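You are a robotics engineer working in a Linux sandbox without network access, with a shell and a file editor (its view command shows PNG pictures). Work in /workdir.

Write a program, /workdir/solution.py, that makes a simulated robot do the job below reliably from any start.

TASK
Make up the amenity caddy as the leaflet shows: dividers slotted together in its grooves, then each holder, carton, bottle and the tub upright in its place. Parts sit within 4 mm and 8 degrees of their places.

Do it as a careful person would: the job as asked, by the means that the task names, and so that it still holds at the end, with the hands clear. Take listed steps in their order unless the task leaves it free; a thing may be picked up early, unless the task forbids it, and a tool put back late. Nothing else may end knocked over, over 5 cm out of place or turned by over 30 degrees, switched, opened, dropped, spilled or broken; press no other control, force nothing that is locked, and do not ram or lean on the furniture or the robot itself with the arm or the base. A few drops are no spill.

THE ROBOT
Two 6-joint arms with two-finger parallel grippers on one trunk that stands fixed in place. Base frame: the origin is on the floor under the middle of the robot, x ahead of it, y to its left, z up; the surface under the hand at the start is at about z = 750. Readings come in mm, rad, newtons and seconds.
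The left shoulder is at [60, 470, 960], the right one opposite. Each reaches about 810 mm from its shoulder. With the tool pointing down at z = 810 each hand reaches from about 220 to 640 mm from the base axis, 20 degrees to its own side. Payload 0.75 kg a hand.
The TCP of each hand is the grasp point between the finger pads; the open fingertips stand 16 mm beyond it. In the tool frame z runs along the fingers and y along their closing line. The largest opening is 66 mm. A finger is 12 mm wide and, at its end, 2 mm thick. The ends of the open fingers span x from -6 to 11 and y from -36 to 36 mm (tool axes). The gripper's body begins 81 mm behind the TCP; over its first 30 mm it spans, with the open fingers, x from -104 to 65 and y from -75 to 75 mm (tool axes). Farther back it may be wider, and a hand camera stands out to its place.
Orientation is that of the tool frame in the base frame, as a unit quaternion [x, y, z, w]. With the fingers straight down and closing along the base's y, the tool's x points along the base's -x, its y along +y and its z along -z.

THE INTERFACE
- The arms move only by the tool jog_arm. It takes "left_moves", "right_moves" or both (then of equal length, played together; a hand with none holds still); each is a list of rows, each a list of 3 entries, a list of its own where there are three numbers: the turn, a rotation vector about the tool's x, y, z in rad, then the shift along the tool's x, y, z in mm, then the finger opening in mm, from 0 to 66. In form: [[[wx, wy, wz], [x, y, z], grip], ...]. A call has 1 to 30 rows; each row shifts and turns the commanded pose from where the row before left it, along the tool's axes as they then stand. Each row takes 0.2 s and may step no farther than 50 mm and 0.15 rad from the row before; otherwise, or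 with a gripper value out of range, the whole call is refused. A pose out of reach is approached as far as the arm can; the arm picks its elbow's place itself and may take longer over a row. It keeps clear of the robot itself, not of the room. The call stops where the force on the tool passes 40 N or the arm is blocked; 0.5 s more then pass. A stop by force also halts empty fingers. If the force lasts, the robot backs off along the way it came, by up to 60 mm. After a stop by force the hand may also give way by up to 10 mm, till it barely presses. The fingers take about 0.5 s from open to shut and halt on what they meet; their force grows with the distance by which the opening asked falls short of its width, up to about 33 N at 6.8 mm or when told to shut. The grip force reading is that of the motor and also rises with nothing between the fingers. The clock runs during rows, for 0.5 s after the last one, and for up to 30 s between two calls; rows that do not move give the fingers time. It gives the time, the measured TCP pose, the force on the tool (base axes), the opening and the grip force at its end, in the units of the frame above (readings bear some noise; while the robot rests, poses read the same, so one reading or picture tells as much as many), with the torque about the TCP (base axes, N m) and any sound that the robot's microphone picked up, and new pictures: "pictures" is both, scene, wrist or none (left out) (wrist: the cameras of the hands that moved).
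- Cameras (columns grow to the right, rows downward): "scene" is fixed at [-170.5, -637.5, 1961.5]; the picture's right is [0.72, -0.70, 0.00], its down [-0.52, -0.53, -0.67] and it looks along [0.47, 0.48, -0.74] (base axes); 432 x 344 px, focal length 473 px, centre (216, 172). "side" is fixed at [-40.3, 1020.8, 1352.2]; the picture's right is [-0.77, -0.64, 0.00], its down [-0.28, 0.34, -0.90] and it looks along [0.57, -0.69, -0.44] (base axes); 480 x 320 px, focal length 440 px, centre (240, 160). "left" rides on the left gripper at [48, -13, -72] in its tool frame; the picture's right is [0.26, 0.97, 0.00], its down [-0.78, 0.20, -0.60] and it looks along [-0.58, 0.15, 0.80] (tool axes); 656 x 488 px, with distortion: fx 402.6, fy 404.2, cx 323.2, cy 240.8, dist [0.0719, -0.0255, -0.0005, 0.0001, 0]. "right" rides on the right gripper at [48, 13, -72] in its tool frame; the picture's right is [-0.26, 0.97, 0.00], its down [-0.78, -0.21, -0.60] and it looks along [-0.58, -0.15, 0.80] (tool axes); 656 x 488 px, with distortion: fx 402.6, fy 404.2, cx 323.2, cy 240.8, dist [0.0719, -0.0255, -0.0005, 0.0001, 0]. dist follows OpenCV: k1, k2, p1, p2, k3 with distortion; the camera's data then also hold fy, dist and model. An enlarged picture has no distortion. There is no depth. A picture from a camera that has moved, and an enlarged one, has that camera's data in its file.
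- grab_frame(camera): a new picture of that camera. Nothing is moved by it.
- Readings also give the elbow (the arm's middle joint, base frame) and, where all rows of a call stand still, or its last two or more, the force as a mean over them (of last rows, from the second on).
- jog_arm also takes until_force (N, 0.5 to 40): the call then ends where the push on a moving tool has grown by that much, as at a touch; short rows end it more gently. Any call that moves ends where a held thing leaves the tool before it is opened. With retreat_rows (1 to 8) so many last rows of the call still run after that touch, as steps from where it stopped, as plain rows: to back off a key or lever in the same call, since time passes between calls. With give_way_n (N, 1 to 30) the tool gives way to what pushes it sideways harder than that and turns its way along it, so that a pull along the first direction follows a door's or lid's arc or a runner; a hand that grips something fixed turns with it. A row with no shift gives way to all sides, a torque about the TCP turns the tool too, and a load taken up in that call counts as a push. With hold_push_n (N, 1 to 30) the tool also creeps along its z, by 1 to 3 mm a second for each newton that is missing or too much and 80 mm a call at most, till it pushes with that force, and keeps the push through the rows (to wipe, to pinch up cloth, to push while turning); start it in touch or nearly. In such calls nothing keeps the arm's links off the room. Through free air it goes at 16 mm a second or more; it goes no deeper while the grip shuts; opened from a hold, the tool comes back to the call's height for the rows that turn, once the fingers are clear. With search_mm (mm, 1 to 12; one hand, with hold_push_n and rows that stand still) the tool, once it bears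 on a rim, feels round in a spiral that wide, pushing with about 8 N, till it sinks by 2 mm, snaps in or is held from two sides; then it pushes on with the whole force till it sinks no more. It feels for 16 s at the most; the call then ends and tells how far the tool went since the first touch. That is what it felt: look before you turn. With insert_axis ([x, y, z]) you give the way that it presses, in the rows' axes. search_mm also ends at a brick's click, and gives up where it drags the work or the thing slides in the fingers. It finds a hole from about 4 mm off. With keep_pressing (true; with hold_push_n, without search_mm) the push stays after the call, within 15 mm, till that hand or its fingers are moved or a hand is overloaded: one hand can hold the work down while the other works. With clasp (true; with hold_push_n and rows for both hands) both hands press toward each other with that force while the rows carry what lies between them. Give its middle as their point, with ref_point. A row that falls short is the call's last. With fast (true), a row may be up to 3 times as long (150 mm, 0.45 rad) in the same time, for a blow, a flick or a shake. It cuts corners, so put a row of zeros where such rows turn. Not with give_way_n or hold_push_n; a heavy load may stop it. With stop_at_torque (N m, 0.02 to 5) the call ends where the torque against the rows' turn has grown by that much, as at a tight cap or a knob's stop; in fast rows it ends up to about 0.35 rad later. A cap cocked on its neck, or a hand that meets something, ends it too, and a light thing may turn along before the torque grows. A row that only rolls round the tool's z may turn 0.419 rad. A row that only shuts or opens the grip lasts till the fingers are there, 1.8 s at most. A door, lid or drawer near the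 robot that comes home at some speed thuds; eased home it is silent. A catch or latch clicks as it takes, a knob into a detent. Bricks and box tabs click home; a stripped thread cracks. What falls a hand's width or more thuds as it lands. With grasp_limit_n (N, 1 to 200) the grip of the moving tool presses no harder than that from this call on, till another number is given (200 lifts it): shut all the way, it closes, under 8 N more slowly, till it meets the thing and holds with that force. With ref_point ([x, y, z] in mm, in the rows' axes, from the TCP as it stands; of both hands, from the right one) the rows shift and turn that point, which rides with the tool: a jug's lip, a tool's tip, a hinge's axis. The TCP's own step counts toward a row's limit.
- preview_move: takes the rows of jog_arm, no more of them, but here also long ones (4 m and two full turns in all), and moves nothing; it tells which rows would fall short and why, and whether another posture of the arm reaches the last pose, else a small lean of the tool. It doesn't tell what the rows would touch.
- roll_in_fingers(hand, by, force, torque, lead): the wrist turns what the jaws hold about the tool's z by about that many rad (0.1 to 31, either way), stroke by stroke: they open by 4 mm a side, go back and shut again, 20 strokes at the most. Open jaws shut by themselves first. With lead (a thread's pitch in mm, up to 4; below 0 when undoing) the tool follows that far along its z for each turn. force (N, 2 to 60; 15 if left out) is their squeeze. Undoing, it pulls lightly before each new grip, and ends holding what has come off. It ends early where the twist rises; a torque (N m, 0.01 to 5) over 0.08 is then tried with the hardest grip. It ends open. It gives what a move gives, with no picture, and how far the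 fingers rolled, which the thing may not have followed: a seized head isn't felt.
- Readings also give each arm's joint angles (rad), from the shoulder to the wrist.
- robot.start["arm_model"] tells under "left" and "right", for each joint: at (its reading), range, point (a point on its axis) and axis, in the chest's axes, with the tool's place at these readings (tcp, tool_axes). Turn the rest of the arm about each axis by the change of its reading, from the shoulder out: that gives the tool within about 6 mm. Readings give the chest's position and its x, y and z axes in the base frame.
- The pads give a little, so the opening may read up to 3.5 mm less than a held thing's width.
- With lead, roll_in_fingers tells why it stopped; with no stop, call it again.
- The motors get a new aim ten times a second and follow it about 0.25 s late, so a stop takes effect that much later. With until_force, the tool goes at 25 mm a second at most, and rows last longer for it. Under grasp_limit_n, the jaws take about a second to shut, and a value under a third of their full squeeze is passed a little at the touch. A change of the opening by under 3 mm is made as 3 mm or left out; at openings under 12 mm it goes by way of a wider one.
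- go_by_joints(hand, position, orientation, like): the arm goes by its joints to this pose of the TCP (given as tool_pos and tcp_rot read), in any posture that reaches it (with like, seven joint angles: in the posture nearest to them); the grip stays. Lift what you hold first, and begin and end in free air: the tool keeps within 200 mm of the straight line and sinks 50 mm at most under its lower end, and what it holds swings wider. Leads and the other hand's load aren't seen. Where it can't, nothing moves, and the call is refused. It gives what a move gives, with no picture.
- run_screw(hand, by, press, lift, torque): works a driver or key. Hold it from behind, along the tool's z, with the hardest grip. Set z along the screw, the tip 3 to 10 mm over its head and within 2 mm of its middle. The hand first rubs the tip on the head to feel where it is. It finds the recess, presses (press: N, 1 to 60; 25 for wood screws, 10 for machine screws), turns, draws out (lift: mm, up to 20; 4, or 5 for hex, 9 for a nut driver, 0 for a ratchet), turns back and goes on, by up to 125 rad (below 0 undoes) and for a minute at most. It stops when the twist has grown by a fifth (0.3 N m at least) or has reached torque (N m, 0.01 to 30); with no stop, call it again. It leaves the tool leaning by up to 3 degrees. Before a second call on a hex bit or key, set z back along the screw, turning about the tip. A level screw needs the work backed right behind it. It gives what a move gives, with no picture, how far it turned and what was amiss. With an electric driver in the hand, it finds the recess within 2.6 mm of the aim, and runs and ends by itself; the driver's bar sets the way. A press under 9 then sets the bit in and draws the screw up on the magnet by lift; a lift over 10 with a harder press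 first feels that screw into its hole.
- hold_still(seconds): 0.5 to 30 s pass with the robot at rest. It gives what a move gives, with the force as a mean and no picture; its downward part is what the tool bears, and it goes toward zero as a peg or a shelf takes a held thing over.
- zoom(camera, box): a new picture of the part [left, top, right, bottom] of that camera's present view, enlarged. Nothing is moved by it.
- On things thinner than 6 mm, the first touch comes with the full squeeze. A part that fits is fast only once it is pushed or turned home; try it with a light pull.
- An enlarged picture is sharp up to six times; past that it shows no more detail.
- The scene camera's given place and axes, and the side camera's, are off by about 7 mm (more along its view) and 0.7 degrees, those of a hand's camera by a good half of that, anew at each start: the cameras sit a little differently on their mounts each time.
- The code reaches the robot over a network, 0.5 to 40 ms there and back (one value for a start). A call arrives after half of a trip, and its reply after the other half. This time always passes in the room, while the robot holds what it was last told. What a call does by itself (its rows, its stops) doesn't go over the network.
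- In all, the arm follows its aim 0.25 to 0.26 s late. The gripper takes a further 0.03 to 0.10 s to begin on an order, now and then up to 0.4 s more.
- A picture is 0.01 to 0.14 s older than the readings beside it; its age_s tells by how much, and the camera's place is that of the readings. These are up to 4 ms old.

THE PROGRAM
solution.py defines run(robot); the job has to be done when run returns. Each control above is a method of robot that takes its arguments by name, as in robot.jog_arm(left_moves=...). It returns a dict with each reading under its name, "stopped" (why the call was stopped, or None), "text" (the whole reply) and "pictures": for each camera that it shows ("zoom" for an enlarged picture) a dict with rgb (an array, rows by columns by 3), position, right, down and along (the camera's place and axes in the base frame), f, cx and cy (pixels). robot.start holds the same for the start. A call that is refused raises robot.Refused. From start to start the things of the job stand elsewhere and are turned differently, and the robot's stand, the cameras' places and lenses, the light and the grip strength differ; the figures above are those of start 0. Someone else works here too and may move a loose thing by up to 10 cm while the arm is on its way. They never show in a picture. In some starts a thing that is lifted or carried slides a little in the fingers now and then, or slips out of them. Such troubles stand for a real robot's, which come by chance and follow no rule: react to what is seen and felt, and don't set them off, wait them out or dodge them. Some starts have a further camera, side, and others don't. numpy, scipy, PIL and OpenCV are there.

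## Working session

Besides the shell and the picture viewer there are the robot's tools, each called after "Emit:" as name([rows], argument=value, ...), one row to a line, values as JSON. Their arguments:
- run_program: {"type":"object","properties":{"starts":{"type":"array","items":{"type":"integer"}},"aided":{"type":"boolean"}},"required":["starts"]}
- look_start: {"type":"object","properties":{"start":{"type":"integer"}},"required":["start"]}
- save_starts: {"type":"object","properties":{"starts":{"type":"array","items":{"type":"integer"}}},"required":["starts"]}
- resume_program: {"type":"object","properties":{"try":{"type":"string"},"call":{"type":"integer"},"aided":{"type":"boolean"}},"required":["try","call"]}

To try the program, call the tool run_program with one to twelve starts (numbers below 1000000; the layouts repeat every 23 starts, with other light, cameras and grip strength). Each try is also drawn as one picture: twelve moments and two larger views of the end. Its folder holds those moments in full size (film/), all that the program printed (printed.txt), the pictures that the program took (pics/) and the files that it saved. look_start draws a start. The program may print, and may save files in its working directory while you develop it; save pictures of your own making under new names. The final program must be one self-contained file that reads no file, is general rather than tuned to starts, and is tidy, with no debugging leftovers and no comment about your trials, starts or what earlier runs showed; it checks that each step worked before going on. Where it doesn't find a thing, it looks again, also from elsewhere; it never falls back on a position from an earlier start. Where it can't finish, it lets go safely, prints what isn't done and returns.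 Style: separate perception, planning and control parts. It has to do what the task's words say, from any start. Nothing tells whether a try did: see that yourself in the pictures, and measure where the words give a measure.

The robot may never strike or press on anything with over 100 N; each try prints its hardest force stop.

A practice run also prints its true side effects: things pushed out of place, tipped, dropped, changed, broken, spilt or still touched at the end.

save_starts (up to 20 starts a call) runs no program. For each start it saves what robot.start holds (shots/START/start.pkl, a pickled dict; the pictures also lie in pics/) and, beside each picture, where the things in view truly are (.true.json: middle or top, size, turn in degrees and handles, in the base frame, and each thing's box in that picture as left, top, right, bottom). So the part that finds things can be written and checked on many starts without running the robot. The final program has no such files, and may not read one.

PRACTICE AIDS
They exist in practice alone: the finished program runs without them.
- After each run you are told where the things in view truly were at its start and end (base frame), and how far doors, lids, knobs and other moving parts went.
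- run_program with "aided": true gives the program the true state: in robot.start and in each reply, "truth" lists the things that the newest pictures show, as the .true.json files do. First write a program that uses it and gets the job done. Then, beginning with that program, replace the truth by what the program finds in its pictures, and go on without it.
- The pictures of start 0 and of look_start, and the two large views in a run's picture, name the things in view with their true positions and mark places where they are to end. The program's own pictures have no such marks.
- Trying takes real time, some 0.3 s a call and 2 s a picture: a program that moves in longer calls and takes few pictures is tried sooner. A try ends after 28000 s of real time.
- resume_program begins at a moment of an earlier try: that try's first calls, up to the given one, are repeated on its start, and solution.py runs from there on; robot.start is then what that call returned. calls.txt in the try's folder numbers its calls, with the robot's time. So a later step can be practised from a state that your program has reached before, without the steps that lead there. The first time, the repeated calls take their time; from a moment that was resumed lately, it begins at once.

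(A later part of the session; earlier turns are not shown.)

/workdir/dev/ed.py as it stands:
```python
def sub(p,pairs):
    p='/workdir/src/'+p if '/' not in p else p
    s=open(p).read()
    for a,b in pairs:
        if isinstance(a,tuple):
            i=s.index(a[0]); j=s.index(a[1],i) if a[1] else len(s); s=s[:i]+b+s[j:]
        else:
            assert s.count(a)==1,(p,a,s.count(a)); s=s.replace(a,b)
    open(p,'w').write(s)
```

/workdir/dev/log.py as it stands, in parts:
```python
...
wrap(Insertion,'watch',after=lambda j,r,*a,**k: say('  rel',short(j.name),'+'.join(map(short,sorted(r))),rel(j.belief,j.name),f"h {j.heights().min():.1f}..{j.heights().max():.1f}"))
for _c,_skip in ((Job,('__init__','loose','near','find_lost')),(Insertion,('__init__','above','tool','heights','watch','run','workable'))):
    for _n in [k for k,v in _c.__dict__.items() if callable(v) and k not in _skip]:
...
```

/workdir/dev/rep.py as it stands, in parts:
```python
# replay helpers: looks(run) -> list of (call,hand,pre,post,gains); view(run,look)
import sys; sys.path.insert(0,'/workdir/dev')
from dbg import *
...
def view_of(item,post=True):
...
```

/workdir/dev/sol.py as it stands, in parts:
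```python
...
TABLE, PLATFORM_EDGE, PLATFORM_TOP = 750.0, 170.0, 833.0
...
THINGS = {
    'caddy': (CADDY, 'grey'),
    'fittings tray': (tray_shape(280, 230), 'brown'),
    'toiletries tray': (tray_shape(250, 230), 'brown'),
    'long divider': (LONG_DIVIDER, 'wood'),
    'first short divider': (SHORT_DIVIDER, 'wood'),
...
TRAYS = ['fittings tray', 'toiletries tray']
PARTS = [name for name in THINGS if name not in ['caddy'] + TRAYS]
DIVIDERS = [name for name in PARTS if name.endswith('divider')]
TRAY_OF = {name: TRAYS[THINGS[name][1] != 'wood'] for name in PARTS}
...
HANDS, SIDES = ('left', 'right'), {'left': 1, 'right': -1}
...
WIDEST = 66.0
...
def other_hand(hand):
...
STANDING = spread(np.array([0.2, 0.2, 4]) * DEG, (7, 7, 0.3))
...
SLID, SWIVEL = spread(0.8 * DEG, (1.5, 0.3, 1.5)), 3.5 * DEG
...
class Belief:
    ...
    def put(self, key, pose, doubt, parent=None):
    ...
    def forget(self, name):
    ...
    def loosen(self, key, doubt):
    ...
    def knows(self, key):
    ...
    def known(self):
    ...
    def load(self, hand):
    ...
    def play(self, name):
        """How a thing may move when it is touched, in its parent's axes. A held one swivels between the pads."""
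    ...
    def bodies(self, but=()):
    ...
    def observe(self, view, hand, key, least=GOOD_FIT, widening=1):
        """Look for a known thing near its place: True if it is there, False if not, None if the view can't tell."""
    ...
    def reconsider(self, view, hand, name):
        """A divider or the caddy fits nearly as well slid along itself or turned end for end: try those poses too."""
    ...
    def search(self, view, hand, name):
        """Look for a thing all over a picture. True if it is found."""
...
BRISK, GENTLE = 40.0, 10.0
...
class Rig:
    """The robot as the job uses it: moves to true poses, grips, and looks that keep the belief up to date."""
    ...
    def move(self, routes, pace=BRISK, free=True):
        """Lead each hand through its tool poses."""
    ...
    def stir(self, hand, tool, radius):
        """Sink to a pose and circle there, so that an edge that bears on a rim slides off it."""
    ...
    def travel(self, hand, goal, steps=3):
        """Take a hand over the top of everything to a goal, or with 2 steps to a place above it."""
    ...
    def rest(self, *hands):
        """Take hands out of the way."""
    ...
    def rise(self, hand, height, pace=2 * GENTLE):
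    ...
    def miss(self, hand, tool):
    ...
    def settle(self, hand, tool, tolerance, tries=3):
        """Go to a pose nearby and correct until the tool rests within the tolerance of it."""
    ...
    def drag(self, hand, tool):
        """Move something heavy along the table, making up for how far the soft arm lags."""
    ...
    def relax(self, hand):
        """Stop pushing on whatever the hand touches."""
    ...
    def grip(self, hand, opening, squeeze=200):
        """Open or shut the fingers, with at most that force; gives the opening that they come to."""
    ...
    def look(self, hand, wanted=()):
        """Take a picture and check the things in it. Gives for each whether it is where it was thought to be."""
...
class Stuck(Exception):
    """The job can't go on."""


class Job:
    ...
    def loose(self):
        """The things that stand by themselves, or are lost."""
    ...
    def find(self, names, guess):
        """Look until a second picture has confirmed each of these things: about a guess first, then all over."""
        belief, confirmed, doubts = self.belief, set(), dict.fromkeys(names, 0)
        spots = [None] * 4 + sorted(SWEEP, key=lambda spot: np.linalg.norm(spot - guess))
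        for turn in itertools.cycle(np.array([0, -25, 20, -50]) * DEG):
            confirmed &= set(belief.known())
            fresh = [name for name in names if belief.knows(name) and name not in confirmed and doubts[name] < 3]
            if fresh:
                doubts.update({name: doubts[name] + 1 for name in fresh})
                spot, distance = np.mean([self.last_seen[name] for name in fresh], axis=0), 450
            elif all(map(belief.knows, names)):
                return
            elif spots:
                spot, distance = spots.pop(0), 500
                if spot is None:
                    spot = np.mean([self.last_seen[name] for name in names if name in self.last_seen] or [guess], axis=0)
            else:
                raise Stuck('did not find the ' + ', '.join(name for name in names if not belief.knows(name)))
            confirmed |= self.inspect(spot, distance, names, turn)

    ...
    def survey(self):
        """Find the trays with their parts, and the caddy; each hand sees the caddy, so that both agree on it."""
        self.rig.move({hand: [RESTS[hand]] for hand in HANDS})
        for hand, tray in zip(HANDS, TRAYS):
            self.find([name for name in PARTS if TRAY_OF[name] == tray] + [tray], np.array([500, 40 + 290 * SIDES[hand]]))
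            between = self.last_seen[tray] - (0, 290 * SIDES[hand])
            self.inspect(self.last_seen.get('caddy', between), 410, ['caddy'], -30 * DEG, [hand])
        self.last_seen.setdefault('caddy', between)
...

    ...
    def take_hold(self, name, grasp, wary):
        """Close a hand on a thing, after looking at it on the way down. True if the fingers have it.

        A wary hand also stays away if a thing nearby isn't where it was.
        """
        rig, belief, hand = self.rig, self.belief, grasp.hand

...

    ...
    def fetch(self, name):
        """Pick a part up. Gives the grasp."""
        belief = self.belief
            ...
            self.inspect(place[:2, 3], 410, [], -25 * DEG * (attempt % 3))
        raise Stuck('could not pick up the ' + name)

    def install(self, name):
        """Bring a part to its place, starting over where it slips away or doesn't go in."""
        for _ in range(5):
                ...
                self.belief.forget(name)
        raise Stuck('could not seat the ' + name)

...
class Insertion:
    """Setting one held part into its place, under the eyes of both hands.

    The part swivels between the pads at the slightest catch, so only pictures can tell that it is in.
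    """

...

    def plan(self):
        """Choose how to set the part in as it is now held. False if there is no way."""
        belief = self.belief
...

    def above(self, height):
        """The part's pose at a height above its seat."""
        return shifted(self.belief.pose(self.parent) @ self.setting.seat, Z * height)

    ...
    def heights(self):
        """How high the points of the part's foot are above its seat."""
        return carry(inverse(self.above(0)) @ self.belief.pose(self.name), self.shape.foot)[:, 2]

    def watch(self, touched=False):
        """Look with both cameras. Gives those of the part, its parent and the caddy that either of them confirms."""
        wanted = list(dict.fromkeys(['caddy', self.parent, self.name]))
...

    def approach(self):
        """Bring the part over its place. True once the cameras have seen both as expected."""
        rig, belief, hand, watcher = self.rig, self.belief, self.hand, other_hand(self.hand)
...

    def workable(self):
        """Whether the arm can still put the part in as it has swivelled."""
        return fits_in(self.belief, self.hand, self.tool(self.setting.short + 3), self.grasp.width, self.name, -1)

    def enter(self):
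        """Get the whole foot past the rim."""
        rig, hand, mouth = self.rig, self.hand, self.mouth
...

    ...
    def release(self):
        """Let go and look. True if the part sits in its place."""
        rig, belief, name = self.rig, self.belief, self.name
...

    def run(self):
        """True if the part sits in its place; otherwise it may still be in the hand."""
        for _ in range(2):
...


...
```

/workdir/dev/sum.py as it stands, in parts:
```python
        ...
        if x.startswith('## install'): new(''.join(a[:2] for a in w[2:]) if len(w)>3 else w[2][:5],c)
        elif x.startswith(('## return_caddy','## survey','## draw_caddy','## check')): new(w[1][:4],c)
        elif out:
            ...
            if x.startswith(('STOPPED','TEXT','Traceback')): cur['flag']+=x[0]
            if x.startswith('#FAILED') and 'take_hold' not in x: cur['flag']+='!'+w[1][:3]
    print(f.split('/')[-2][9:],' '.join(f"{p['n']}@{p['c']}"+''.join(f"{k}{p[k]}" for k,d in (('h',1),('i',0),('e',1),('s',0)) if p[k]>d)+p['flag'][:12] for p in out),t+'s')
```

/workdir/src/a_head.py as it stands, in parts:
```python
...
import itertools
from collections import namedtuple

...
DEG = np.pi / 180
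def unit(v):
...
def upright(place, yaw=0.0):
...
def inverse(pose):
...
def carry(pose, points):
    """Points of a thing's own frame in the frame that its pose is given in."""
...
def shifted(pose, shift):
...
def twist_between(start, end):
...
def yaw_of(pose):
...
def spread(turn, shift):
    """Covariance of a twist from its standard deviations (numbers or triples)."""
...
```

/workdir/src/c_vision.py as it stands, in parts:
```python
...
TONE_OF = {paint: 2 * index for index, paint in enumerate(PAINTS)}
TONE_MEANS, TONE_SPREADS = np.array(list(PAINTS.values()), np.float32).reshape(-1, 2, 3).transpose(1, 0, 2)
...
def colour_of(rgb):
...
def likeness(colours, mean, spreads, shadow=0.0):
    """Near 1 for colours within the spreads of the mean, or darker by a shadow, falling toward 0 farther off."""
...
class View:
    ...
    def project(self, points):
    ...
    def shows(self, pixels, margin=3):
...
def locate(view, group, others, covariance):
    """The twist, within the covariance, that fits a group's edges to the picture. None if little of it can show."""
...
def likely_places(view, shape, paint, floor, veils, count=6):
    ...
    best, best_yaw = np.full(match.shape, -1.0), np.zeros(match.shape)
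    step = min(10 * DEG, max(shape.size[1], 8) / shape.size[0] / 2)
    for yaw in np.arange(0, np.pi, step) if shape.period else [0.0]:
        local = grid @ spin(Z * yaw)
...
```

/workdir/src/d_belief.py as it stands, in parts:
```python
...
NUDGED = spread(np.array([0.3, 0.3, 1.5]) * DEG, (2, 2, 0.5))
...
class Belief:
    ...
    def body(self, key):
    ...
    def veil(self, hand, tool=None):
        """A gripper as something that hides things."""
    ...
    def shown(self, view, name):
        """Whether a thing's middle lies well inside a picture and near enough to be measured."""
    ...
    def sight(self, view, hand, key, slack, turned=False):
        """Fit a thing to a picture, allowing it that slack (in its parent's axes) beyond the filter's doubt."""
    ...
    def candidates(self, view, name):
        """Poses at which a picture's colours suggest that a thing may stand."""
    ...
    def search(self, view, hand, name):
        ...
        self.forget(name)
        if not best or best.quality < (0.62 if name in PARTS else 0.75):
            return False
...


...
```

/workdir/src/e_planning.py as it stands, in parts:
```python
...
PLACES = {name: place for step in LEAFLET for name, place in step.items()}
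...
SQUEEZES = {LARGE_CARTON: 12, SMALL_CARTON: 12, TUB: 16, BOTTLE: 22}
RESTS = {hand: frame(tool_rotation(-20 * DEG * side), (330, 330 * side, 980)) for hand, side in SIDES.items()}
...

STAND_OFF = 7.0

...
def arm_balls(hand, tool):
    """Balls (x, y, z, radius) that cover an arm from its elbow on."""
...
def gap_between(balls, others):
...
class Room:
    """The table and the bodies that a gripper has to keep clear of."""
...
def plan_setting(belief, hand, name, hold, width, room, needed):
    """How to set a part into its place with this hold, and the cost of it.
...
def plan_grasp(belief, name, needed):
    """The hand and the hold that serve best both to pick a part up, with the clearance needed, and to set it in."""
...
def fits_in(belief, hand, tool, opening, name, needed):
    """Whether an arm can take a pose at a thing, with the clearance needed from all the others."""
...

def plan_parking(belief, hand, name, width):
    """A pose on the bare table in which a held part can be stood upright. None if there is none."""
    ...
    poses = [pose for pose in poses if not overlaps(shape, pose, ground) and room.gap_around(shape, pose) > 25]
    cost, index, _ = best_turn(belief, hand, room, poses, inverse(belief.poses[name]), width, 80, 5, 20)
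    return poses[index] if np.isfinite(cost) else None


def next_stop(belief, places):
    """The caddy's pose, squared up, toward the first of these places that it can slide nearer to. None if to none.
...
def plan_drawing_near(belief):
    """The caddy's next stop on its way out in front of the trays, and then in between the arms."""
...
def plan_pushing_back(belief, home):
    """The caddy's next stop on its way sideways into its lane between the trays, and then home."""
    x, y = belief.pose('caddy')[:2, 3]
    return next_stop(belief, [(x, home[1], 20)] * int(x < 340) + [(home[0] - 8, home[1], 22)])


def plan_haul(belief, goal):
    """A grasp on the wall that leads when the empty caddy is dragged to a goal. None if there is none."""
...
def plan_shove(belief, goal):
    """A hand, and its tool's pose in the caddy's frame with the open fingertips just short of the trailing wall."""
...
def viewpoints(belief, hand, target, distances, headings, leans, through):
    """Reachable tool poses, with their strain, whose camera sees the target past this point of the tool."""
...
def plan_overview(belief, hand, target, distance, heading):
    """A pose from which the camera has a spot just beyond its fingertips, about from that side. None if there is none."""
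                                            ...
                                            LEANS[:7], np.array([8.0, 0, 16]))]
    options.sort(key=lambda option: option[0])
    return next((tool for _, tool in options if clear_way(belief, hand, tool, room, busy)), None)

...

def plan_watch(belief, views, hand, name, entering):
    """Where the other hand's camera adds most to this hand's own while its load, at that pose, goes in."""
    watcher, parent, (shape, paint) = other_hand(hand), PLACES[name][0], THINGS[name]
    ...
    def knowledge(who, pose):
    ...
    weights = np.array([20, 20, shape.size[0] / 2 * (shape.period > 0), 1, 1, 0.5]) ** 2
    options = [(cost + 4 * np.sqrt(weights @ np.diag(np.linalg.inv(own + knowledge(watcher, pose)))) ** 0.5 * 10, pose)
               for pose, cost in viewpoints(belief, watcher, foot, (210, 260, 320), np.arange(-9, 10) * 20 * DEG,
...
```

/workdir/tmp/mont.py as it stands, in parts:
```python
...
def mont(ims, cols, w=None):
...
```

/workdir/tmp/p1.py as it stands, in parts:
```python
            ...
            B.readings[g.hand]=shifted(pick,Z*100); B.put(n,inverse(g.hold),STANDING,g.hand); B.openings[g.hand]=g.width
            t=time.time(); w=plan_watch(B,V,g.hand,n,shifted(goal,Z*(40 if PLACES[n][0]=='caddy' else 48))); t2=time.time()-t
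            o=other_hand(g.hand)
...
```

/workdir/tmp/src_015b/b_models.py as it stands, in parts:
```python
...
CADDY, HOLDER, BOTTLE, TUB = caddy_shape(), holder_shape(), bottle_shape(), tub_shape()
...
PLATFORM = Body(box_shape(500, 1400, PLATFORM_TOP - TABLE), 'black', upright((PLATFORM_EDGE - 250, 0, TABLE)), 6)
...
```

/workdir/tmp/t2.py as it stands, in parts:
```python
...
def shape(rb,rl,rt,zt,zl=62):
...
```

```bash
cd /workdir && cat > src/g_job.py <<'E'


# ======================================================================================
# The job
# ======================================================================================

SEARCH_ORDER = sorted(THINGS, key=lambda name: (name in DIVIDERS, name not in PARTS))
SWEEP = [np.array([x, y]) for x in (500.0, 300.0) for y in np.arange(-480.0, 481, 160)]


class Stuck(Exception):
    """The job can't go on."""


class Lookout:
    """Finding things with the hands' cameras, and keeping track of those that get moved."""

    def __init__(self, rig):
        self.rig, self.belief = rig, rig.belief
        self.last_seen = {}

    def inspect(self, spot, distance, wanted=(), turn=0.0, hands=None):
        """Look at a spot from above, and search the picture for wanted and lost things. Gives the look's verdicts."""
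        rig, belief = self.rig, self.belief
        for hand in hands or sorted(HANDS, key=lambda hand: -SIDES[hand] * spot[1]):
            if not belief.load(hand):
                rig.rest(other_hand(hand))
                tool = plan_overview(belief, hand, np.array([*spot[:2], TABLE + 30]), distance, turn * SIDES[hand])
                if tool is not None:
                    break
        else:
            return {}
        rig.arms[hand].grip = WIDEST
        rig.travel(hand, tool)
        seen = rig.look(hand)
        for name in belief.loose():
            if seen.get(name) is False:
                self.lose(name)
            elif seen.get(name) and name in belief.facing:
                belief.reconsider(rig.views[hand], hand, name)
        for name in SEARCH_ORDER:
            if name not in belief.poses and (name in wanted or name in self.last_seen):
                belief.search(rig.views[hand], hand, name)
        self.last_seen.update({name: belief.pose(name)[:2, 3] for name in belief.loose()})
        return seen

    def lose(self, name):
        self.last_seen[name] = self.belief.pose(name)[:2, 3]
        self.belief.forget(name)

    def find(self, names, guess):
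        """Look until a second picture has confirmed each of these things: about a guess first, then all over.

        Only a tray can be done without.
        """
        belief, confirmed, doubts = self.belief, set(), Counter()
        spots = [None] * 4 + sorted(SWEEP, key=lambda spot: np.linalg.norm(spot - guess))
        for turn in itertools.cycle(np.array([0, -25, 20, -50]) * DEG):
            confirmed &= set(belief.known())
            fresh = [name for name in names if belief.knows(name) and name not in confirmed and doubts[name] < 3]
            missing = [name for name in names if not belief.knows(name)]
            if fresh:
                doubts.update(fresh)
                spot, distance = np.mean([self.last_seen[name] for name in fresh], axis=0), 450
            elif missing and spots:
                spot, distance = spots.pop(0), 500
                if spot is None:
                    spot = np.mean([self.last_seen[name] for name in names if name in self.last_seen] or [guess], 0)
            else:
                break
            seen = self.inspect(spot, distance, names, turn)
            confirmed |= {name for name in seen if seen[name]}
        if set(missing) - set(TRAYS):
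            raise Stuck('did not find the ' + ', '.join(missing))
        for name in missing:
            self.last_seen.pop(name, None)

    def find_lost(self):
        while lost := [name for name in SEARCH_ORDER if name in self.last_seen and name not in self.belief.poses]:
            self.find(lost[:1], self.last_seen[lost[0]])

    def look_over(self, name, distance=410, turn=-25 * DEG, hands=None):
        """Look at a thing's place from afar, then find whatever has gone. Gives the look's verdicts."""
        seen = self.inspect(self.belief.pose(name)[:2, 3], distance, (), turn, hands)
        self.find_lost()
        return seen

    def survey(self):
        """Find the trays with their parts, and the caddy; each hand sees the caddy, so that both agree on it."""
        self.rig.move({hand: [RESTS[hand]] for hand in HANDS})
        for hand, tray in zip(HANDS, TRAYS):
            stock = [name for name in PARTS if TRAY_OF[name] == tray]
            self.find(stock + [tray], np.array([500, 40 + 290 * SIDES[hand]]))
            between = np.mean([self.last_seen[name] for name in stock], axis=0) - (0, 290 * SIDES[hand])
            self.inspect(self.last_seen.get('caddy', between), 410, ['caddy'], -30 * DEG, [hand])
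        self.last_seen.setdefault('caddy', between)
        self.find_lost()

    def missing_from_caddy(self, names):
        """Look into the caddy from several sides. Gives those of these parts that the pictures show to be gone."""
        suspects, denials = set(names), Counter()
        for turn, hand in itertools.product(np.array([-40, 10]) * DEG, HANDS):
            seen = self.look_over('caddy', 330, turn, [hand]) if suspects else {}
            suspects -= {name for name in seen if seen[name]}
            denials.update(name for name in seen if seen[name] is False)
        return [name for name in names if name in suspects and denials[name] > 1]


class Job:
    """The steps of the job, each checked before the next."""

    def __init__(self, robot):
        self.rig = Rig(robot)
        self.belief, self.lookout = self.rig.belief, Lookout(self.rig)
        self.grasps, self.seated = {}, set()

    def take_hold(self, name, grasp, wary):
        """Close a hand on a thing, after looking at it on the way down. True if the fingers have it.

        A wary hand also stays away if a thing nearby isn't where it was.
        """
        rig, belief, hand = self.rig, self.belief, grasp.hand

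        def over(height):
            return shifted(belief.pose(name) @ grasp.hold, Z * height)

        def in_order(seen):
            strays = [other for other in belief.loose() if seen.get(other) is False
                      and np.linalg.norm((belief.pose(other) - over(0))[:2, 3]) < 150]
            return not (wary and strays) and fits_in(belief, hand, over(0), grasp.width, name, 1.5)

        back = -over(0)[:3, 2] if over(0)[2, 0] < 0 else Z
        rig.arms[hand].grip = WIDEST
        rig.travel(hand, shifted(over(grasp.depth + 10), 40 * back))
        first = rig.look(hand, [name])
        if first[name] is False or not in_order(first):
            return False
        rig.arms[hand].grip = grasp.opening
        rig.move({hand: [over(grasp.depth + 8)]}, 2 * GENTLE)
        second = rig.look(hand, [name])[name]
        if second is False or not (first[name] or second) or not in_order({}):
            return False
        rig.settle(hand, over(grasp.depth + 6), 1.5)
        rig.move({hand: [over(0)]}, GENTLE, free=False)
        if np.linalg.norm(rig.miss(hand, over(0))) > 7:
            return False
        rig.settle(hand, over(0), 1.5, 2)
        held = inverse(belief.pose(hand)) @ belief.pose(name)
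        if not max(grasp.width - 6, 1.4) < rig.grip(hand, 0, SQUEEZES.get(THINGS[name][0], 200)) < grasp.width + 2:
            rig.grip(hand, grasp.opening)
            return False
        if name in PARTS:
            belief.put(name, shifted(inverse(grasp.hold), (held - inverse(grasp.hold))[:3, 3] * (1, 0, 1)), SLID, hand)
            belief.loosen(name, belief.play(name))
            self.grasps[hand] = grasp
        return True

    def put_down(self, hand):
        """Stand a held part on the bare table. One that has swivelled too far rights itself as it touches."""
        rig, belief, name, grasp = self.rig, self.belief, self.belief.load(hand), self.grasps[hand]
        rig.rest(other_hand(hand))
        for hold in (inverse(belief.poses[name]), grasp.hold):
            place = plan_parking(belief, hand, name, hold, grasp.width)
            if place is not None:
                break
        else:
            raise Stuck('no room to put down the ' + name)
        rig.travel(hand, shifted(place @ hold, 25 * Z))
        rig.move({hand: [shifted(place @ hold, -4 * Z)]}, GENTLE / 2, free=False)
        rig.relax(hand)
        belief.put(name, place, STANDING)
        rig.grip(hand, grasp.opening)
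        rig.rise(hand, grasp.depth + 40, GENTLE)

    def caddy_follows(self, hand, hold):
        """Take the caddy to have moved along with a hand."""
        pose = self.belief.pose(hand) @ inverse(hold)
        self.belief.put('caddy', upright((*pose[:2, 3], TABLE), yaw_of(pose)), STANDING)

    def draw_caddy_near(self):
        """Drag the empty caddy by its leading wall to where both arms reach all of it, as far as there is a way."""
        rig, belief = self.rig, self.belief
        for _ in range(8):
            goal = plan_drawing_near(belief)
            grasp = goal is not None and plan_haul(belief, goal)
            if not grasp:
                return
            if self.take_hold('caddy', grasp, wary=False):
                rig.drag(grasp.hand, goal @ grasp.hold)
                self.caddy_follows(grasp.hand, grasp.hold)
                rig.grip(grasp.hand, grasp.opening)
            rig.rise(grasp.hand, 50)
            self.lookout.look_over('caddy', 330, -50 * DEG, [grasp.hand])

    def shove(self, goal, hand, hold):
        """Slide the full caddy to a goal with the open fingertips. True if a picture then shows where it is."""
        rig, belief = self.rig, self.belief
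        way = unit((goal - belief.pose('caddy'))[:3, 3])

        def ready():
            return shifted(belief.pose('caddy') @ hold, -STAND_OFF * way)

        if np.linalg.norm(rig.miss(hand, ready())) > 30:
            rig.rest(other_hand(hand))
            rig.arms[hand].grip = WIDEST
            rig.travel(hand, shifted(ready(), 50 * Z))
            if not rig.look(hand, ['caddy'])['caddy']:
                return False
            rig.settle(hand, shifted(ready(), 25 * Z), 2)
        rig.move({hand: [ready()]}, GENTLE)
        rig.drag(hand, goal @ hold)
        self.caddy_follows(hand, hold)
        rig.move({hand: [ready()]}, GENTLE)
        return rig.look(hand, ['caddy'])['caddy']

    def push_caddy_back(self, home):
        for _ in range(10):
            goal = plan_pushing_back(self.belief, home)
            way = goal is not None and plan_shove(self.belief, goal)
            if not way:
                break
            if not self.shove(goal, *way):
                self.lookout.look_over('caddy')
        if np.linalg.norm(self.belief.pose('caddy')[:2, 3] - home) > 45:
            raise Stuck('no way to slide the caddy back to where it stood')

    def fetch(self, name):
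        """Pick a part up. Gives the grasp."""
        self.lookout.find_lost()
        for attempt in range(6):
            grasp = plan_grasp(self.belief, name, 4.5 if attempt < 2 else 2.5)
            if grasp and self.take_hold(name, grasp, wary=attempt == 0):
                self.rig.rise(grasp.hand, 25, GENTLE)
                return grasp
            if grasp:
                self.rig.rise(grasp.hand, 50)
            self.lookout.look_over(name, turn=-25 * DEG * (attempt % 3))
        raise Stuck('could not pick up the ' + name)

    def install(self, name):
        """Bring a part to its place, starting over where it slips away or doesn't go in."""
        for _ in range(5):
            try:
                grasp = self.fetch(name)
                if Insertion(self.rig, self.lookout, name, grasp).run():
                    self.seated.add(name)
                    return
                if self.belief.load(grasp.hand):
                    self.put_down(grasp.hand)
            except Slipped:
                self.lookout.lose(name)
        raise Stuck('could not seat the ' + name)

    def fill(self):
        """Put the parts in in the leaflet's order, look them over, and bring back any that has left."""
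        for name in PLACES:
            self.install(name)
        for name in self.lookout.missing_from_caddy(list(PLACES)):
            self.seated.remove(name)
            self.lookout.lose(name)
            self.install(name)

    def let_go(self):
        """Stand down whatever is held, and take the hands away."""
        for hand in HANDS:
            if name := self.belief.load(hand):
                with contextlib.suppress(Slipped, Stuck):
                    self.put_down(hand)
                if self.belief.load(hand):
                    self.belief.forget(name)
        self.rig.rest(*HANDS)


class Insertion:
    """Setting one held part into its place, under the eyes of both hands.

    The part swivels between the pads at the slightest catch, so only pictures can tell that it is in.
    """

    def __init__(self, rig, lookout, name, grasp):
        self.rig, self.belief, self.lookout = rig, rig.belief, lookout
        self.name, self.grasp, self.hand = name, grasp, grasp.hand
        self.parent, self.shape = PLACES[name][0], THINGS[name][0]
        self.mouth = THINGS[self.parent][0].size[2] - PLACES[name][1][2, 3]
        self.setting, self.viewpoints = None, []

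    def plan(self):
        """Choose how to set the part in as it is now held. False if there is no way."""
        belief = self.belief
        cost, self.setting = plan_setting(belief, self.hand, self.name, inverse(belief.poses[self.name]),
                                          self.grasp.width, Room(belief.bodies(but=[self.name])), 1.0)
        return np.isfinite(cost)

    def above(self, height):
        """The part's pose at a height above its seat."""
        return shifted(self.belief.pose(self.parent) @ self.setting.seat, Z * height)

    def tool(self, height):
        return self.above(height) @ inverse(self.belief.poses[self.name])

    def heights(self):
        """How high the points of the part's foot are above its seat."""
        return carry(inverse(self.above(0)) @ self.belief.pose(self.name), self.shape.foot)[:, 2]

    def watch(self, touched=False):
        """Look with both cameras. Gives those of the part, its parent and the caddy that either of them confirms."""
        wanted = list(dict.fromkeys(['caddy', self.parent, self.name]))
        for name in wanted if touched else ():
            self.belief.loosen(name, self.belief.play(name) / (1 if name == self.name else 30))
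        looks = [self.rig.look(hand, wanted) for hand in (other_hand(self.hand), self.hand)]
        return {name for name in wanted if any(seen[name] for seen in looks)}

    def approach(self):
        """Bring the part over its place. True once the cameras have seen both as expected."""
        rig, belief, hand, watcher = self.rig, self.belief, self.hand, other_hand(self.hand)
        for _ in range(4):
            if not self.plan():
                return False
            viewpoint = plan_watch(belief, rig.views, hand, self.name, self.above(self.mouth + 4), self.viewpoints)
            if viewpoint is not None:
                self.viewpoints.append(viewpoint)
                rig.travel(watcher, viewpoint)
            planned = self.tool(self.mouth)
            rig.travel(hand, planned, steps=2)
            seen = self.watch()
            if 'caddy' not in seen:
                self.lookout.look_over('caddy')
                continue
            if self.name in DIVIDERS:
                belief.reconsider(rig.views[watcher], watcher, self.name)
            if self.name not in seen:
                belief.observe(rig.views[watcher], watcher, self.name, 0.7, 8)
            elif np.linalg.norm(twist_between(planned, self.tool(self.mouth)) * (100, 100, 100, 1, 1, 1)) < 35:
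                rig.move({hand: [self.tool(self.heights().mean()), self.tool(self.mouth + 5)]}, 1.5 * GENTLE)
                self.watch()
                return True
        return False

    def workable(self):
        """Whether the arm can still put the part in as it has swivelled."""
        return fits_in(self.belief, self.hand, self.tool(self.setting.short + 3), self.grasp.width, self.name, -1)

    def enter(self):
        """Get the whole foot past the rim."""
        rig, hand, mouth = self.rig, self.hand, self.mouth
        for attempt in range(6):
            if not self.workable():
                break
            rig.settle(hand, self.tool(mouth + 2.5), 1.0, 2)
            rig.stir(hand, self.tool(mouth - 6), 1.2 + 0.3 * min(attempt, 4))
            if self.name in self.watch(touched=True) and self.heights().max() < mouth - 2.5:
                return True
            rig.rise(hand, mouth + 3 - self.heights().min(), GENTLE)
        return False

    def sink(self, height):
        """Go down in short steps, stirring where the part hangs. True if it gets down to that height."""
        rig, hand, aim = self.rig, self.hand, height - 3 * (height == self.setting.short)
        for attempt in range(5):
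            before = np.inf
            while height + 1.2 < self.heights().mean() < before - 3:
                before = self.heights().mean()
                rig.move({hand: [self.tool(max(before - 8, aim))]}, GENTLE / 2, free=False)
            rig.relax(hand)
            if self.name in self.watch(touched=True) and self.heights().max() < height + 3:
                return True
            if self.heights().max() > self.mouth - 2 or not self.workable():
                break
            rig.stir(hand, self.tool(self.heights().mean() - 4), 1.6 + 0.3 * attempt)
        return False

    def lower(self):
        """A divider jams easily, so it is looked at on the way down too."""
        return all(map(self.sink, (21, 11, 0) if self.name in DIVIDERS else (self.setting.short,)))

    def release(self):
        """Let go and look. True if the part sits in its place."""
        rig, belief, name, fall = self.rig, self.belief, self.name, self.heights().min()
        left_at = inverse(belief.pose(self.parent)) @ shifted(belief.pose(name), -Z * fall)
        belief.put(name, left_at, spread(2 * DEG, (1, 1, 1 + abs(fall) / 2)), self.parent)
        rig.grip(self.hand, max(self.setting.opening, 14))
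        rig.rise(self.hand, self.grasp.depth + 30)
        if name not in self.watch() and self.lookout.missing_from_caddy([name]):
            self.lookout.lose(name)
            return False
        if self.heights().max() > 3.5:
            return False
        belief.put(name, PLACES[name][1], spread(0.5 * DEG, (0.8, 0.8, 0.3)), self.parent)
        return True

    def run(self):
        """True if the part sits in its place; otherwise it may still be in the hand."""
        try:
            for _ in range(3):
                if not self.approach():
                    break
                if self.enter() and self.lower():
                    return self.release()
                self.rig.rise(self.hand, self.mouth + 10 - self.heights().min(), GENTLE)
                self.belief.loosen(self.name, self.belief.play(self.name))
        except Slipped:
            if np.linalg.norm((self.belief.pose(self.name) - self.above(0))[:2, 3]) > 8:
                raise
            return self.release()
        return False


def run(robot):
    job = Job(robot)
    try:
        job.lookout.survey()
        home = job.lookout.last_seen['caddy']
        job.draw_caddy_near()
        job.fill()
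        job.push_caddy_back(home)
    except (Stuck, robot.Refused) as trouble:
        missing = [name for name in PLACES if name not in job.seated]
        print(f'Not done: {trouble}. Parts not in their places:', ', '.join(missing) or 'none')
    job.let_go()
E
python3 - <<'E'
import sys; sys.path.insert(0,'/workdir/dev')
from ed import sub
sub('a_head.py',[("from collections import namedtuple","from collections import Counter, namedtuple")])
sub('e_planning.py',[
("def plan_parking(belief, hand, name, width):","def plan_parking(belief, hand, name, hold, width):"),
("poses, inverse(belief.poses[name]), width, 80, 5, 20)","poses, hold, width, 80, 5, 20)"),
('''def plan_watch(belief, views, hand, name, entering):
    """Where the other hand's camera adds most to this hand's own while its load, at that pose, goes in."""''','''def plan_watch(belief, views, hand, name, entering, tried):
    """Where, rather than at poses tried, the other hand's camera adds most to this hand's own as its load goes in."""'''),
(("    options = [(cost + 4 * np.sqrt(","    options.sort(key=lambda option: option[0])\n    return next((pose"),'''
    def blindness(pose):
        doubt = weights @ np.diag(np.linalg.inv(own + knowledge(watcher, pose)))
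        return 40 * doubt ** 0.25 + 10 * any(np.linalg.norm((pose - other)[:3, 3]) < 90 for other in tried)

    options = [(cost + blindness(pose), pose)
               for pose, cost in viewpoints(belief, watcher, foot, (210, 260, 320), np.arange(-9, 10) * 20 * DEG,
                                            np.array([10, 30]) * DEG, np.array([6.0, 0, 16]))
               if cost < 3 and gap_between(arm_balls(watcher, pose), busy) > 20]
'''),
('''    """The caddy's next stop on its way sideways into its lane between the trays, and then home."""
    x, y = belief.pose('caddy')[:2, 3]
    return next_stop(belief, [(x, home[1], 20)] * int(x < 340) + [(home[0] - 8, home[1], 22)])
''','''    """The caddy's next stop, a short way off, on its way sideways into its lane between the trays and then home."""
    x, y = belief.pose('caddy')[:2, 3]
    aside = [(x, np.clip(home[1], y - SHOVE, y + SHOVE), 20)] if x < 340 else []
    return next_stop(belief, aside + [(min(home[0] - 8, x + SHOVE), home[1], 22)])
'''),
("STAND_OFF = 7.0","STAND_OFF, SHOVE = 7.0, 130.0"),
])
sub('/workdir/dev/log.py',[
("((Job,('__init__','loose','near','find_lost')),","((Job,('__init__','caddy_follows')),(Lookout,('__init__','find_lost','look_over')),"),
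])
sub('/workdir/dev/sum.py',[("'## return_caddy','## survey','## draw_caddy','## check'","'## return_caddy','## push_caddy','## survey','## draw_caddy'"),
("            if x.startswith('#FAILED')","            if x.startswith(('## lose','## put_down')): cur['flag']+='<'+w[1][:3]\n            if x.startswith('#FAILED')")])
E
sed -i 's/else 48)))/else 48)),[])/' tmp/p1.py; ./build.sh; python3 -c "
import sys; sys.path.insert(0,'dev')
import sol"; awk 'length>120{print FILENAME": "FNR": "length}' src/*
```

```text
src/d_belief.py: 144: 123
src/d_belief.py: 209: 126
src/e_planning.py: 185: 123
src/e_planning.py: 332: 122
src/e_planning.py: 359: 131
src/f_control.py: 128: 122
```

```bash
cd /workdir && cat > tmp/c1.py <<'E'
# search for the (filled) caddy in logged pictures
import sys; sys.path.insert(0,'dev')
from rep import *
for run in sys.argv[1:]:
    LL=looks(run); out=[]
    for c,item in list(LL.items())[::5]:
        v,b,h=view_of(item)
        if not b.knows('caddy') or not b.shown(v,'caddy'): continue
        true=b.pose('caddy'); d=np.linalg.norm(true[:3,3]-v.eye); inview=v.shows(v.project(carry(true,CADDY.corners))).mean()
        if d<280: continue
        n=sum(b.parents.get(p) not in (None,)+HANDS for p in PARTS); b.forget('caddy'); t=time.time(); r=b.search(v,h,'caddy')
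        m=twist_between(true,b.pose('caddy')) if r else None
        out.append(f"{c}:n{n},d{d:.0f},v{inview:.1f}="+(f"{np.linalg.norm(m[3:]):.0f}/{m[2]/DEG:.0f}" if r else 'NO'))
    print(run,' '.join(out))
E
OMP_NUM_THREADS=1 python3 tmp/c1.py 015_start102 015_start107 & OMP_NUM_THREADS=1 python3 tmp/c1.py 015_start109 015_start104; wait
```

```text
015_start102 14:n0,d434,v1.0=0/0 51:n0,d360,v0.9=0/-0 77:n1,d360,v0.9=0/-0 105:n1,d297,v0.8=NO 114:n2,d457,v0.5=NO 131:n2,d346,v1.0=NO 191:n4,d351,v0.9=NO 243:n6,d296,v0.6=NO 272:n6,d297,v0.6=NO 281:n7,d355,v0.5=NO 296:n7,d366,v0.9=NO 326:n8,d346,v1.0=NO 357:n9,d339,v0.9=NO 413:n10,d331,v0.9=NO 439:n11,d300,v0.7=NO 466:n12,d280,v0.6=NO
015_start107 14:n0,d419,v1.0=0/0 80:n0,d352,v0.9=0/0 164:n2,d322,v0.9=NO 253:n5,d302,v0.6=NO 275:n5,d301,v0.6=NO 299:n5,d302,v0.6=NO 322:n5,d301,v0.6=NO 356:n5,d287,v0.7=NO 370:n5,d301,v0.6=NO 393:n6,d297,v0.5=NO 418:n7,d376,v1.0=NO 447:n8,d350,v1.0=NO 473:n9,d350,v1.0=NO 502:n9,d378,v1.0=NO 527:n10,d283,v0.8=NO 556:n11,d302,v0.8=NO 586:n12,d299,v0.8=NO
015_start109 14:n0,d589,v0.9=2/-179 67:n0,d349,v0.8=0/0 92:n0,d350,v0.8=0/-0 140:n0,d355,v0.8=0/-0 167:n1,d281,v0.8=NO 195:n2,d332,v0.9=0/-0 278:n5,d285,v0.8=NO 293:n5,d295,v0.6=NO 303:n5,d306,v0.6=NO 328:n5,d306,v0.6=NO 351:n5,d305,v0.6=NO 399:n5,d305,v0.6=NO 422:n6,d305,v0.6=NO 449:n6,d285,v0.6=NO 472:n7,d368,v1.0=NO 500:n8,d369,v1.0=NO 528:n8,d345,v1.0=NO 556:n9,d377,v1.0=NO 640:n12,d296,v0.7=NO
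015_start104 14:n0,d598,v1.0=2/-178 68:n0,d364,v0.9=0/0 91:n0,d365,v0.9=0/0 114:n1,d415,v0.5=NO 146:n2,d287,v0.9=NO 174:n2,d337,v0.9=NO 259:n5,d292,v0.9=NO 275:n5,d299,v0.7=NO 310:n6,d293,v0.5=NO 337:n7,d351,v0.9=NO 362:n8,d351,v0.9=NO 391:n8,d343,v1.0=NO 415:n9,d356,v0.9=NO 443:n10,d282,v0.6=NO 474:n11,d299,v0.8=NO
```

```bash
cd /workdir && cat > tmp/c2.py <<'E'
import sys; sys.path.insert(0,'dev')
from rep import *
run=sys.argv[1]; LL=looks(run)
for c in map(int,sys.argv[2:]):
    v,b,h=view_of(LL[c]); true=b.pose('caddy'); s0=b.sight(v,h,'caddy',NUDGED); b.forget('caddy'); out=[]
    for p in list(b.candidates(v,'caddy'))[:6]:
        m=twist_between(true,p)
        if abs(m[2])>1.5: continue
        b.put('caddy',p,STANDING*4); s=b.sight(v,h,'caddy',NUDGED)
        kids=[b.body(n) for n in b.known() if n!='caddy' and b.parents[n] not in (None,)+HANDS]
        g=locate(v,[b.body('caddy')]+kids,[b.body(n) for n in b.loose() if n!='caddy']+[b.veil(x) for x in HANDS]+[PLATFORM],STANDING*4)
        out.append(f"{m[3:5].round()} {m[2]/DEG:.0f} q{s.quality:.2f}/{s.count:.0f} e{np.linalg.norm((s.twist+m)[3:]):.0f} G q{g.quality:.2f} e{np.linalg.norm((g.twist+m)[3:]):.0f}" if s and g else 'none')
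        b.forget('caddy')
    print(c,f'true q{s0.quality:.2f}',' | '.join(out))
E
OMP_NUM_THREADS=1 python3 tmp/c2.py 015_start102 131 191 296 326 357 413 & OMP_NUM_THREADS=1 python3 tmp/c2.py 015_start107 164 418 447 473 502 586; wait
```

```text
164 true q0.85 [ 35. 194.] 20 q0.12/250 e188 G q0.08 e193
418 true q0.81 [ 150. -159.] 30 q0.07/85 e221 G q0.05 e215 | [146.  81.] -50 q0.03/145 e170 G q0.03 e170 | [ 214. -163.] 70 q0.47/18 e304 G q0.43 e305
447 true q0.82 [152. 133.] 80 q0.07/143 e214 G q0.07 e225 | [ -28. -109.] 40 q0.05/111 e99 G q0.08 e79 | [  66. -221.] 40 q0.06/155 e226 G q0.10 e226
473 true q0.71 [ 178. -107.] 30 q0.10/101 e234 G q0.09 e229 | [150. 133.] 80 q0.06/132 e212 G q0.08 e226 | [240. -93.] 70 q0.20/42 e277 G q0.28 e281
502 true q0.95 [  58. -103.] -20 q0.05/106 e131 G q0.05 e122 | none
586 true q0.47 [ 158. -174.] 80 q0.05/141 e233 G q0.05 e233 | [136. 136.] -60 q0.11/216 e154 G q0.04 e209 | [ 304. -200.] 80 q0.12/54 e372 G q0.12 e372
131 true q0.76 [0. 0.] 1 q0.73/276 e0 G q0.68 e0 | [136. 120.] 1 q0.11/217 e161 G q0.23 e146 | [ 2. 74.] 1 q0.70/264 e0 G q0.68 e0
191 true q0.80 [ 200. -112.] -78 q0.14/178 e207 G q0.13 e207 | [322. 388.] -8 q0.22/149 e512 G q0.14 e505
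296 true q0.85 [180.  -6.] 61 q0.05/116 e171 G q0.04 e171 | [  78. -178.] 21 q0.21/86 e224 G q0.07 e179 | [ 102. -240.] 21 q0.30/96 e267 G q0.23 e275
326 true q0.71 [156. -98.] 31 q0.21/79 e213 G q0.10 e211 | [144. 150.] 81 q0.12/149 e212 G q0.13 e207 | [130. -40.] 61 q0.14/47 e103 G q0.11 e130
357 true q0.80 [  33. -104.] 41 q0.04/117 e105 G q0.05 e109 | [223. 156.] 81 q0.08/140 e269 G q0.08 e271 | [285. 142.] 81 q0.20/26 e332 G q0.09 e330
413 true q0.76 [244.  49.] 61 q0.03/161 e239 G q0.02 e246 | [ 114. -107.] 41 q0.26/49 e188 G q0.24 e156 | [ 276. -295.] 41 q0.34/37 e405 G q0.49 e388
```

```bash
cd /workdir && python3 - <<'E'
import sys; sys.path.insert(0,'/workdir/dev')
from ed import sub
sub('c_vision.py',[("    step = min(10 * DEG, max(shape.size[1], 8) / shape.size[0] / 2)\n","    step = 2.5 * DEG if shape is CADDY else min(10 * DEG, max(shape.size[1], 8) / shape.size[0] / 2)\n")])
sub('d_belief.py',[("(0.62 if name in PARTS else 0.75)","(0.75 if name in TRAYS else 0.62)")])
E
./build.sh; OMP_NUM_THREADS=1 python3 tmp/c1.py 015_start102 015_start107 & OMP_NUM_THREADS=1 python3 tmp/c1.py 015_start109 015_start104; wait
```

```text
015_start102 14:n0,d434,v1.0=0/0 51:n0,d360,v0.9=0/-0 77:n1,d360,v0.9=0/-0 105:n1,d297,v0.8=NO 114:n2,d457,v0.5=NO 131:n2,d346,v1.0=1/-0 191:n4,d351,v0.9=NO 243:n6,d296,v0.6=NO 272:n6,d297,v0.6=NO 281:n7,d355,v0.5=357/148 296:n7,d366,v0.9=NO 326:n8,d346,v1.0=NO 357:n9,d339,v0.9=NO 413:n10,d331,v0.9=NO 439:n11,d300,v0.7=NO 466:n12,d280,v0.6=NO
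015_start107 14:n0,d419,v1.0=0/0 80:n0,d352,v0.9=0/0 164:n2,d322,v0.9=NO 253:n5,d302,v0.6=NO 275:n5,d301,v0.6=NO 299:n5,d302,v0.6=NO 322:n5,d301,v0.6=NO 356:n5,d287,v0.7=NO 370:n5,d301,v0.6=NO 393:n6,d297,v0.5=NO 418:n7,d376,v1.0=NO 447:n8,d350,v1.0=NO 473:n9,d350,v1.0=NO 502:n9,d378,v1.0=NO 527:n10,d283,v0.8=NO 556:n11,d302,v0.8=NO 586:n12,d299,v0.8=NO
015_start109 14:n0,d589,v0.9=2/-179 67:n0,d349,v0.8=0/0 92:n0,d350,v0.8=0/-0 140:n0,d355,v0.8=0/-0 167:n1,d281,v0.8=NO 195:n2,d332,v0.9=0/-0 278:n5,d285,v0.8=NO 293:n5,d295,v0.6=NO 303:n5,d306,v0.6=NO 328:n5,d306,v0.6=NO 351:n5,d305,v0.6=NO 399:n5,d305,v0.6=NO 422:n6,d305,v0.6=NO 449:n6,d285,v0.6=NO 472:n7,d368,v1.0=NO 500:n8,d369,v1.0=NO 528:n8,d345,v1.0=NO 556:n9,d377,v1.0=NO 640:n12,d296,v0.7=NO
015_start104 14:n0,d598,v1.0=2/2 68:n0,d364,v0.9=0/0 91:n0,d365,v0.9=0/0 114:n1,d415,v0.5=87/-0 146:n2,d287,v0.9=NO 174:n2,d337,v0.9=NO 259:n5,d292,v0.9=NO 275:n5,d299,v0.7=NO 310:n6,d293,v0.5=NO 337:n7,d351,v0.9=NO 362:n8,d351,v0.9=NO 391:n8,d343,v1.0=209/67 415:n9,d356,v0.9=NO 443:n10,d282,v0.6=NO 474:n11,d299,v0.8=NO
```

```bash
cd /workdir && cat > tmp/c3.py <<'E'
import sys; sys.path.insert(0,'dev')
from rep import *
run=sys.argv[1]; LL=looks(run); ims=[]
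for c in map(int,sys.argv[2:]):
    v,b,h=view_of(LL[c]); tone=TONE_OF['grey']
    m=likeness(colour_of(v.rgb),TONE_MEANS[tone],TONE_SPREADS[tone]*(1,1,1.3))
    ims+=[np.clip(v.rgb,0,255).astype('u1')[...,::-1].copy(),cv2.cvtColor((m*255).astype('u1'),cv2.COLOR_GRAY2BGR)]
cv2.imwrite('tmp/a.jpg',cv2.resize(mont(ims,2),None,fx=.8,fy=.8),[1,85])
E
python3 tmp/c3.py 015_start102 191 357
```

```text
(no output)
```

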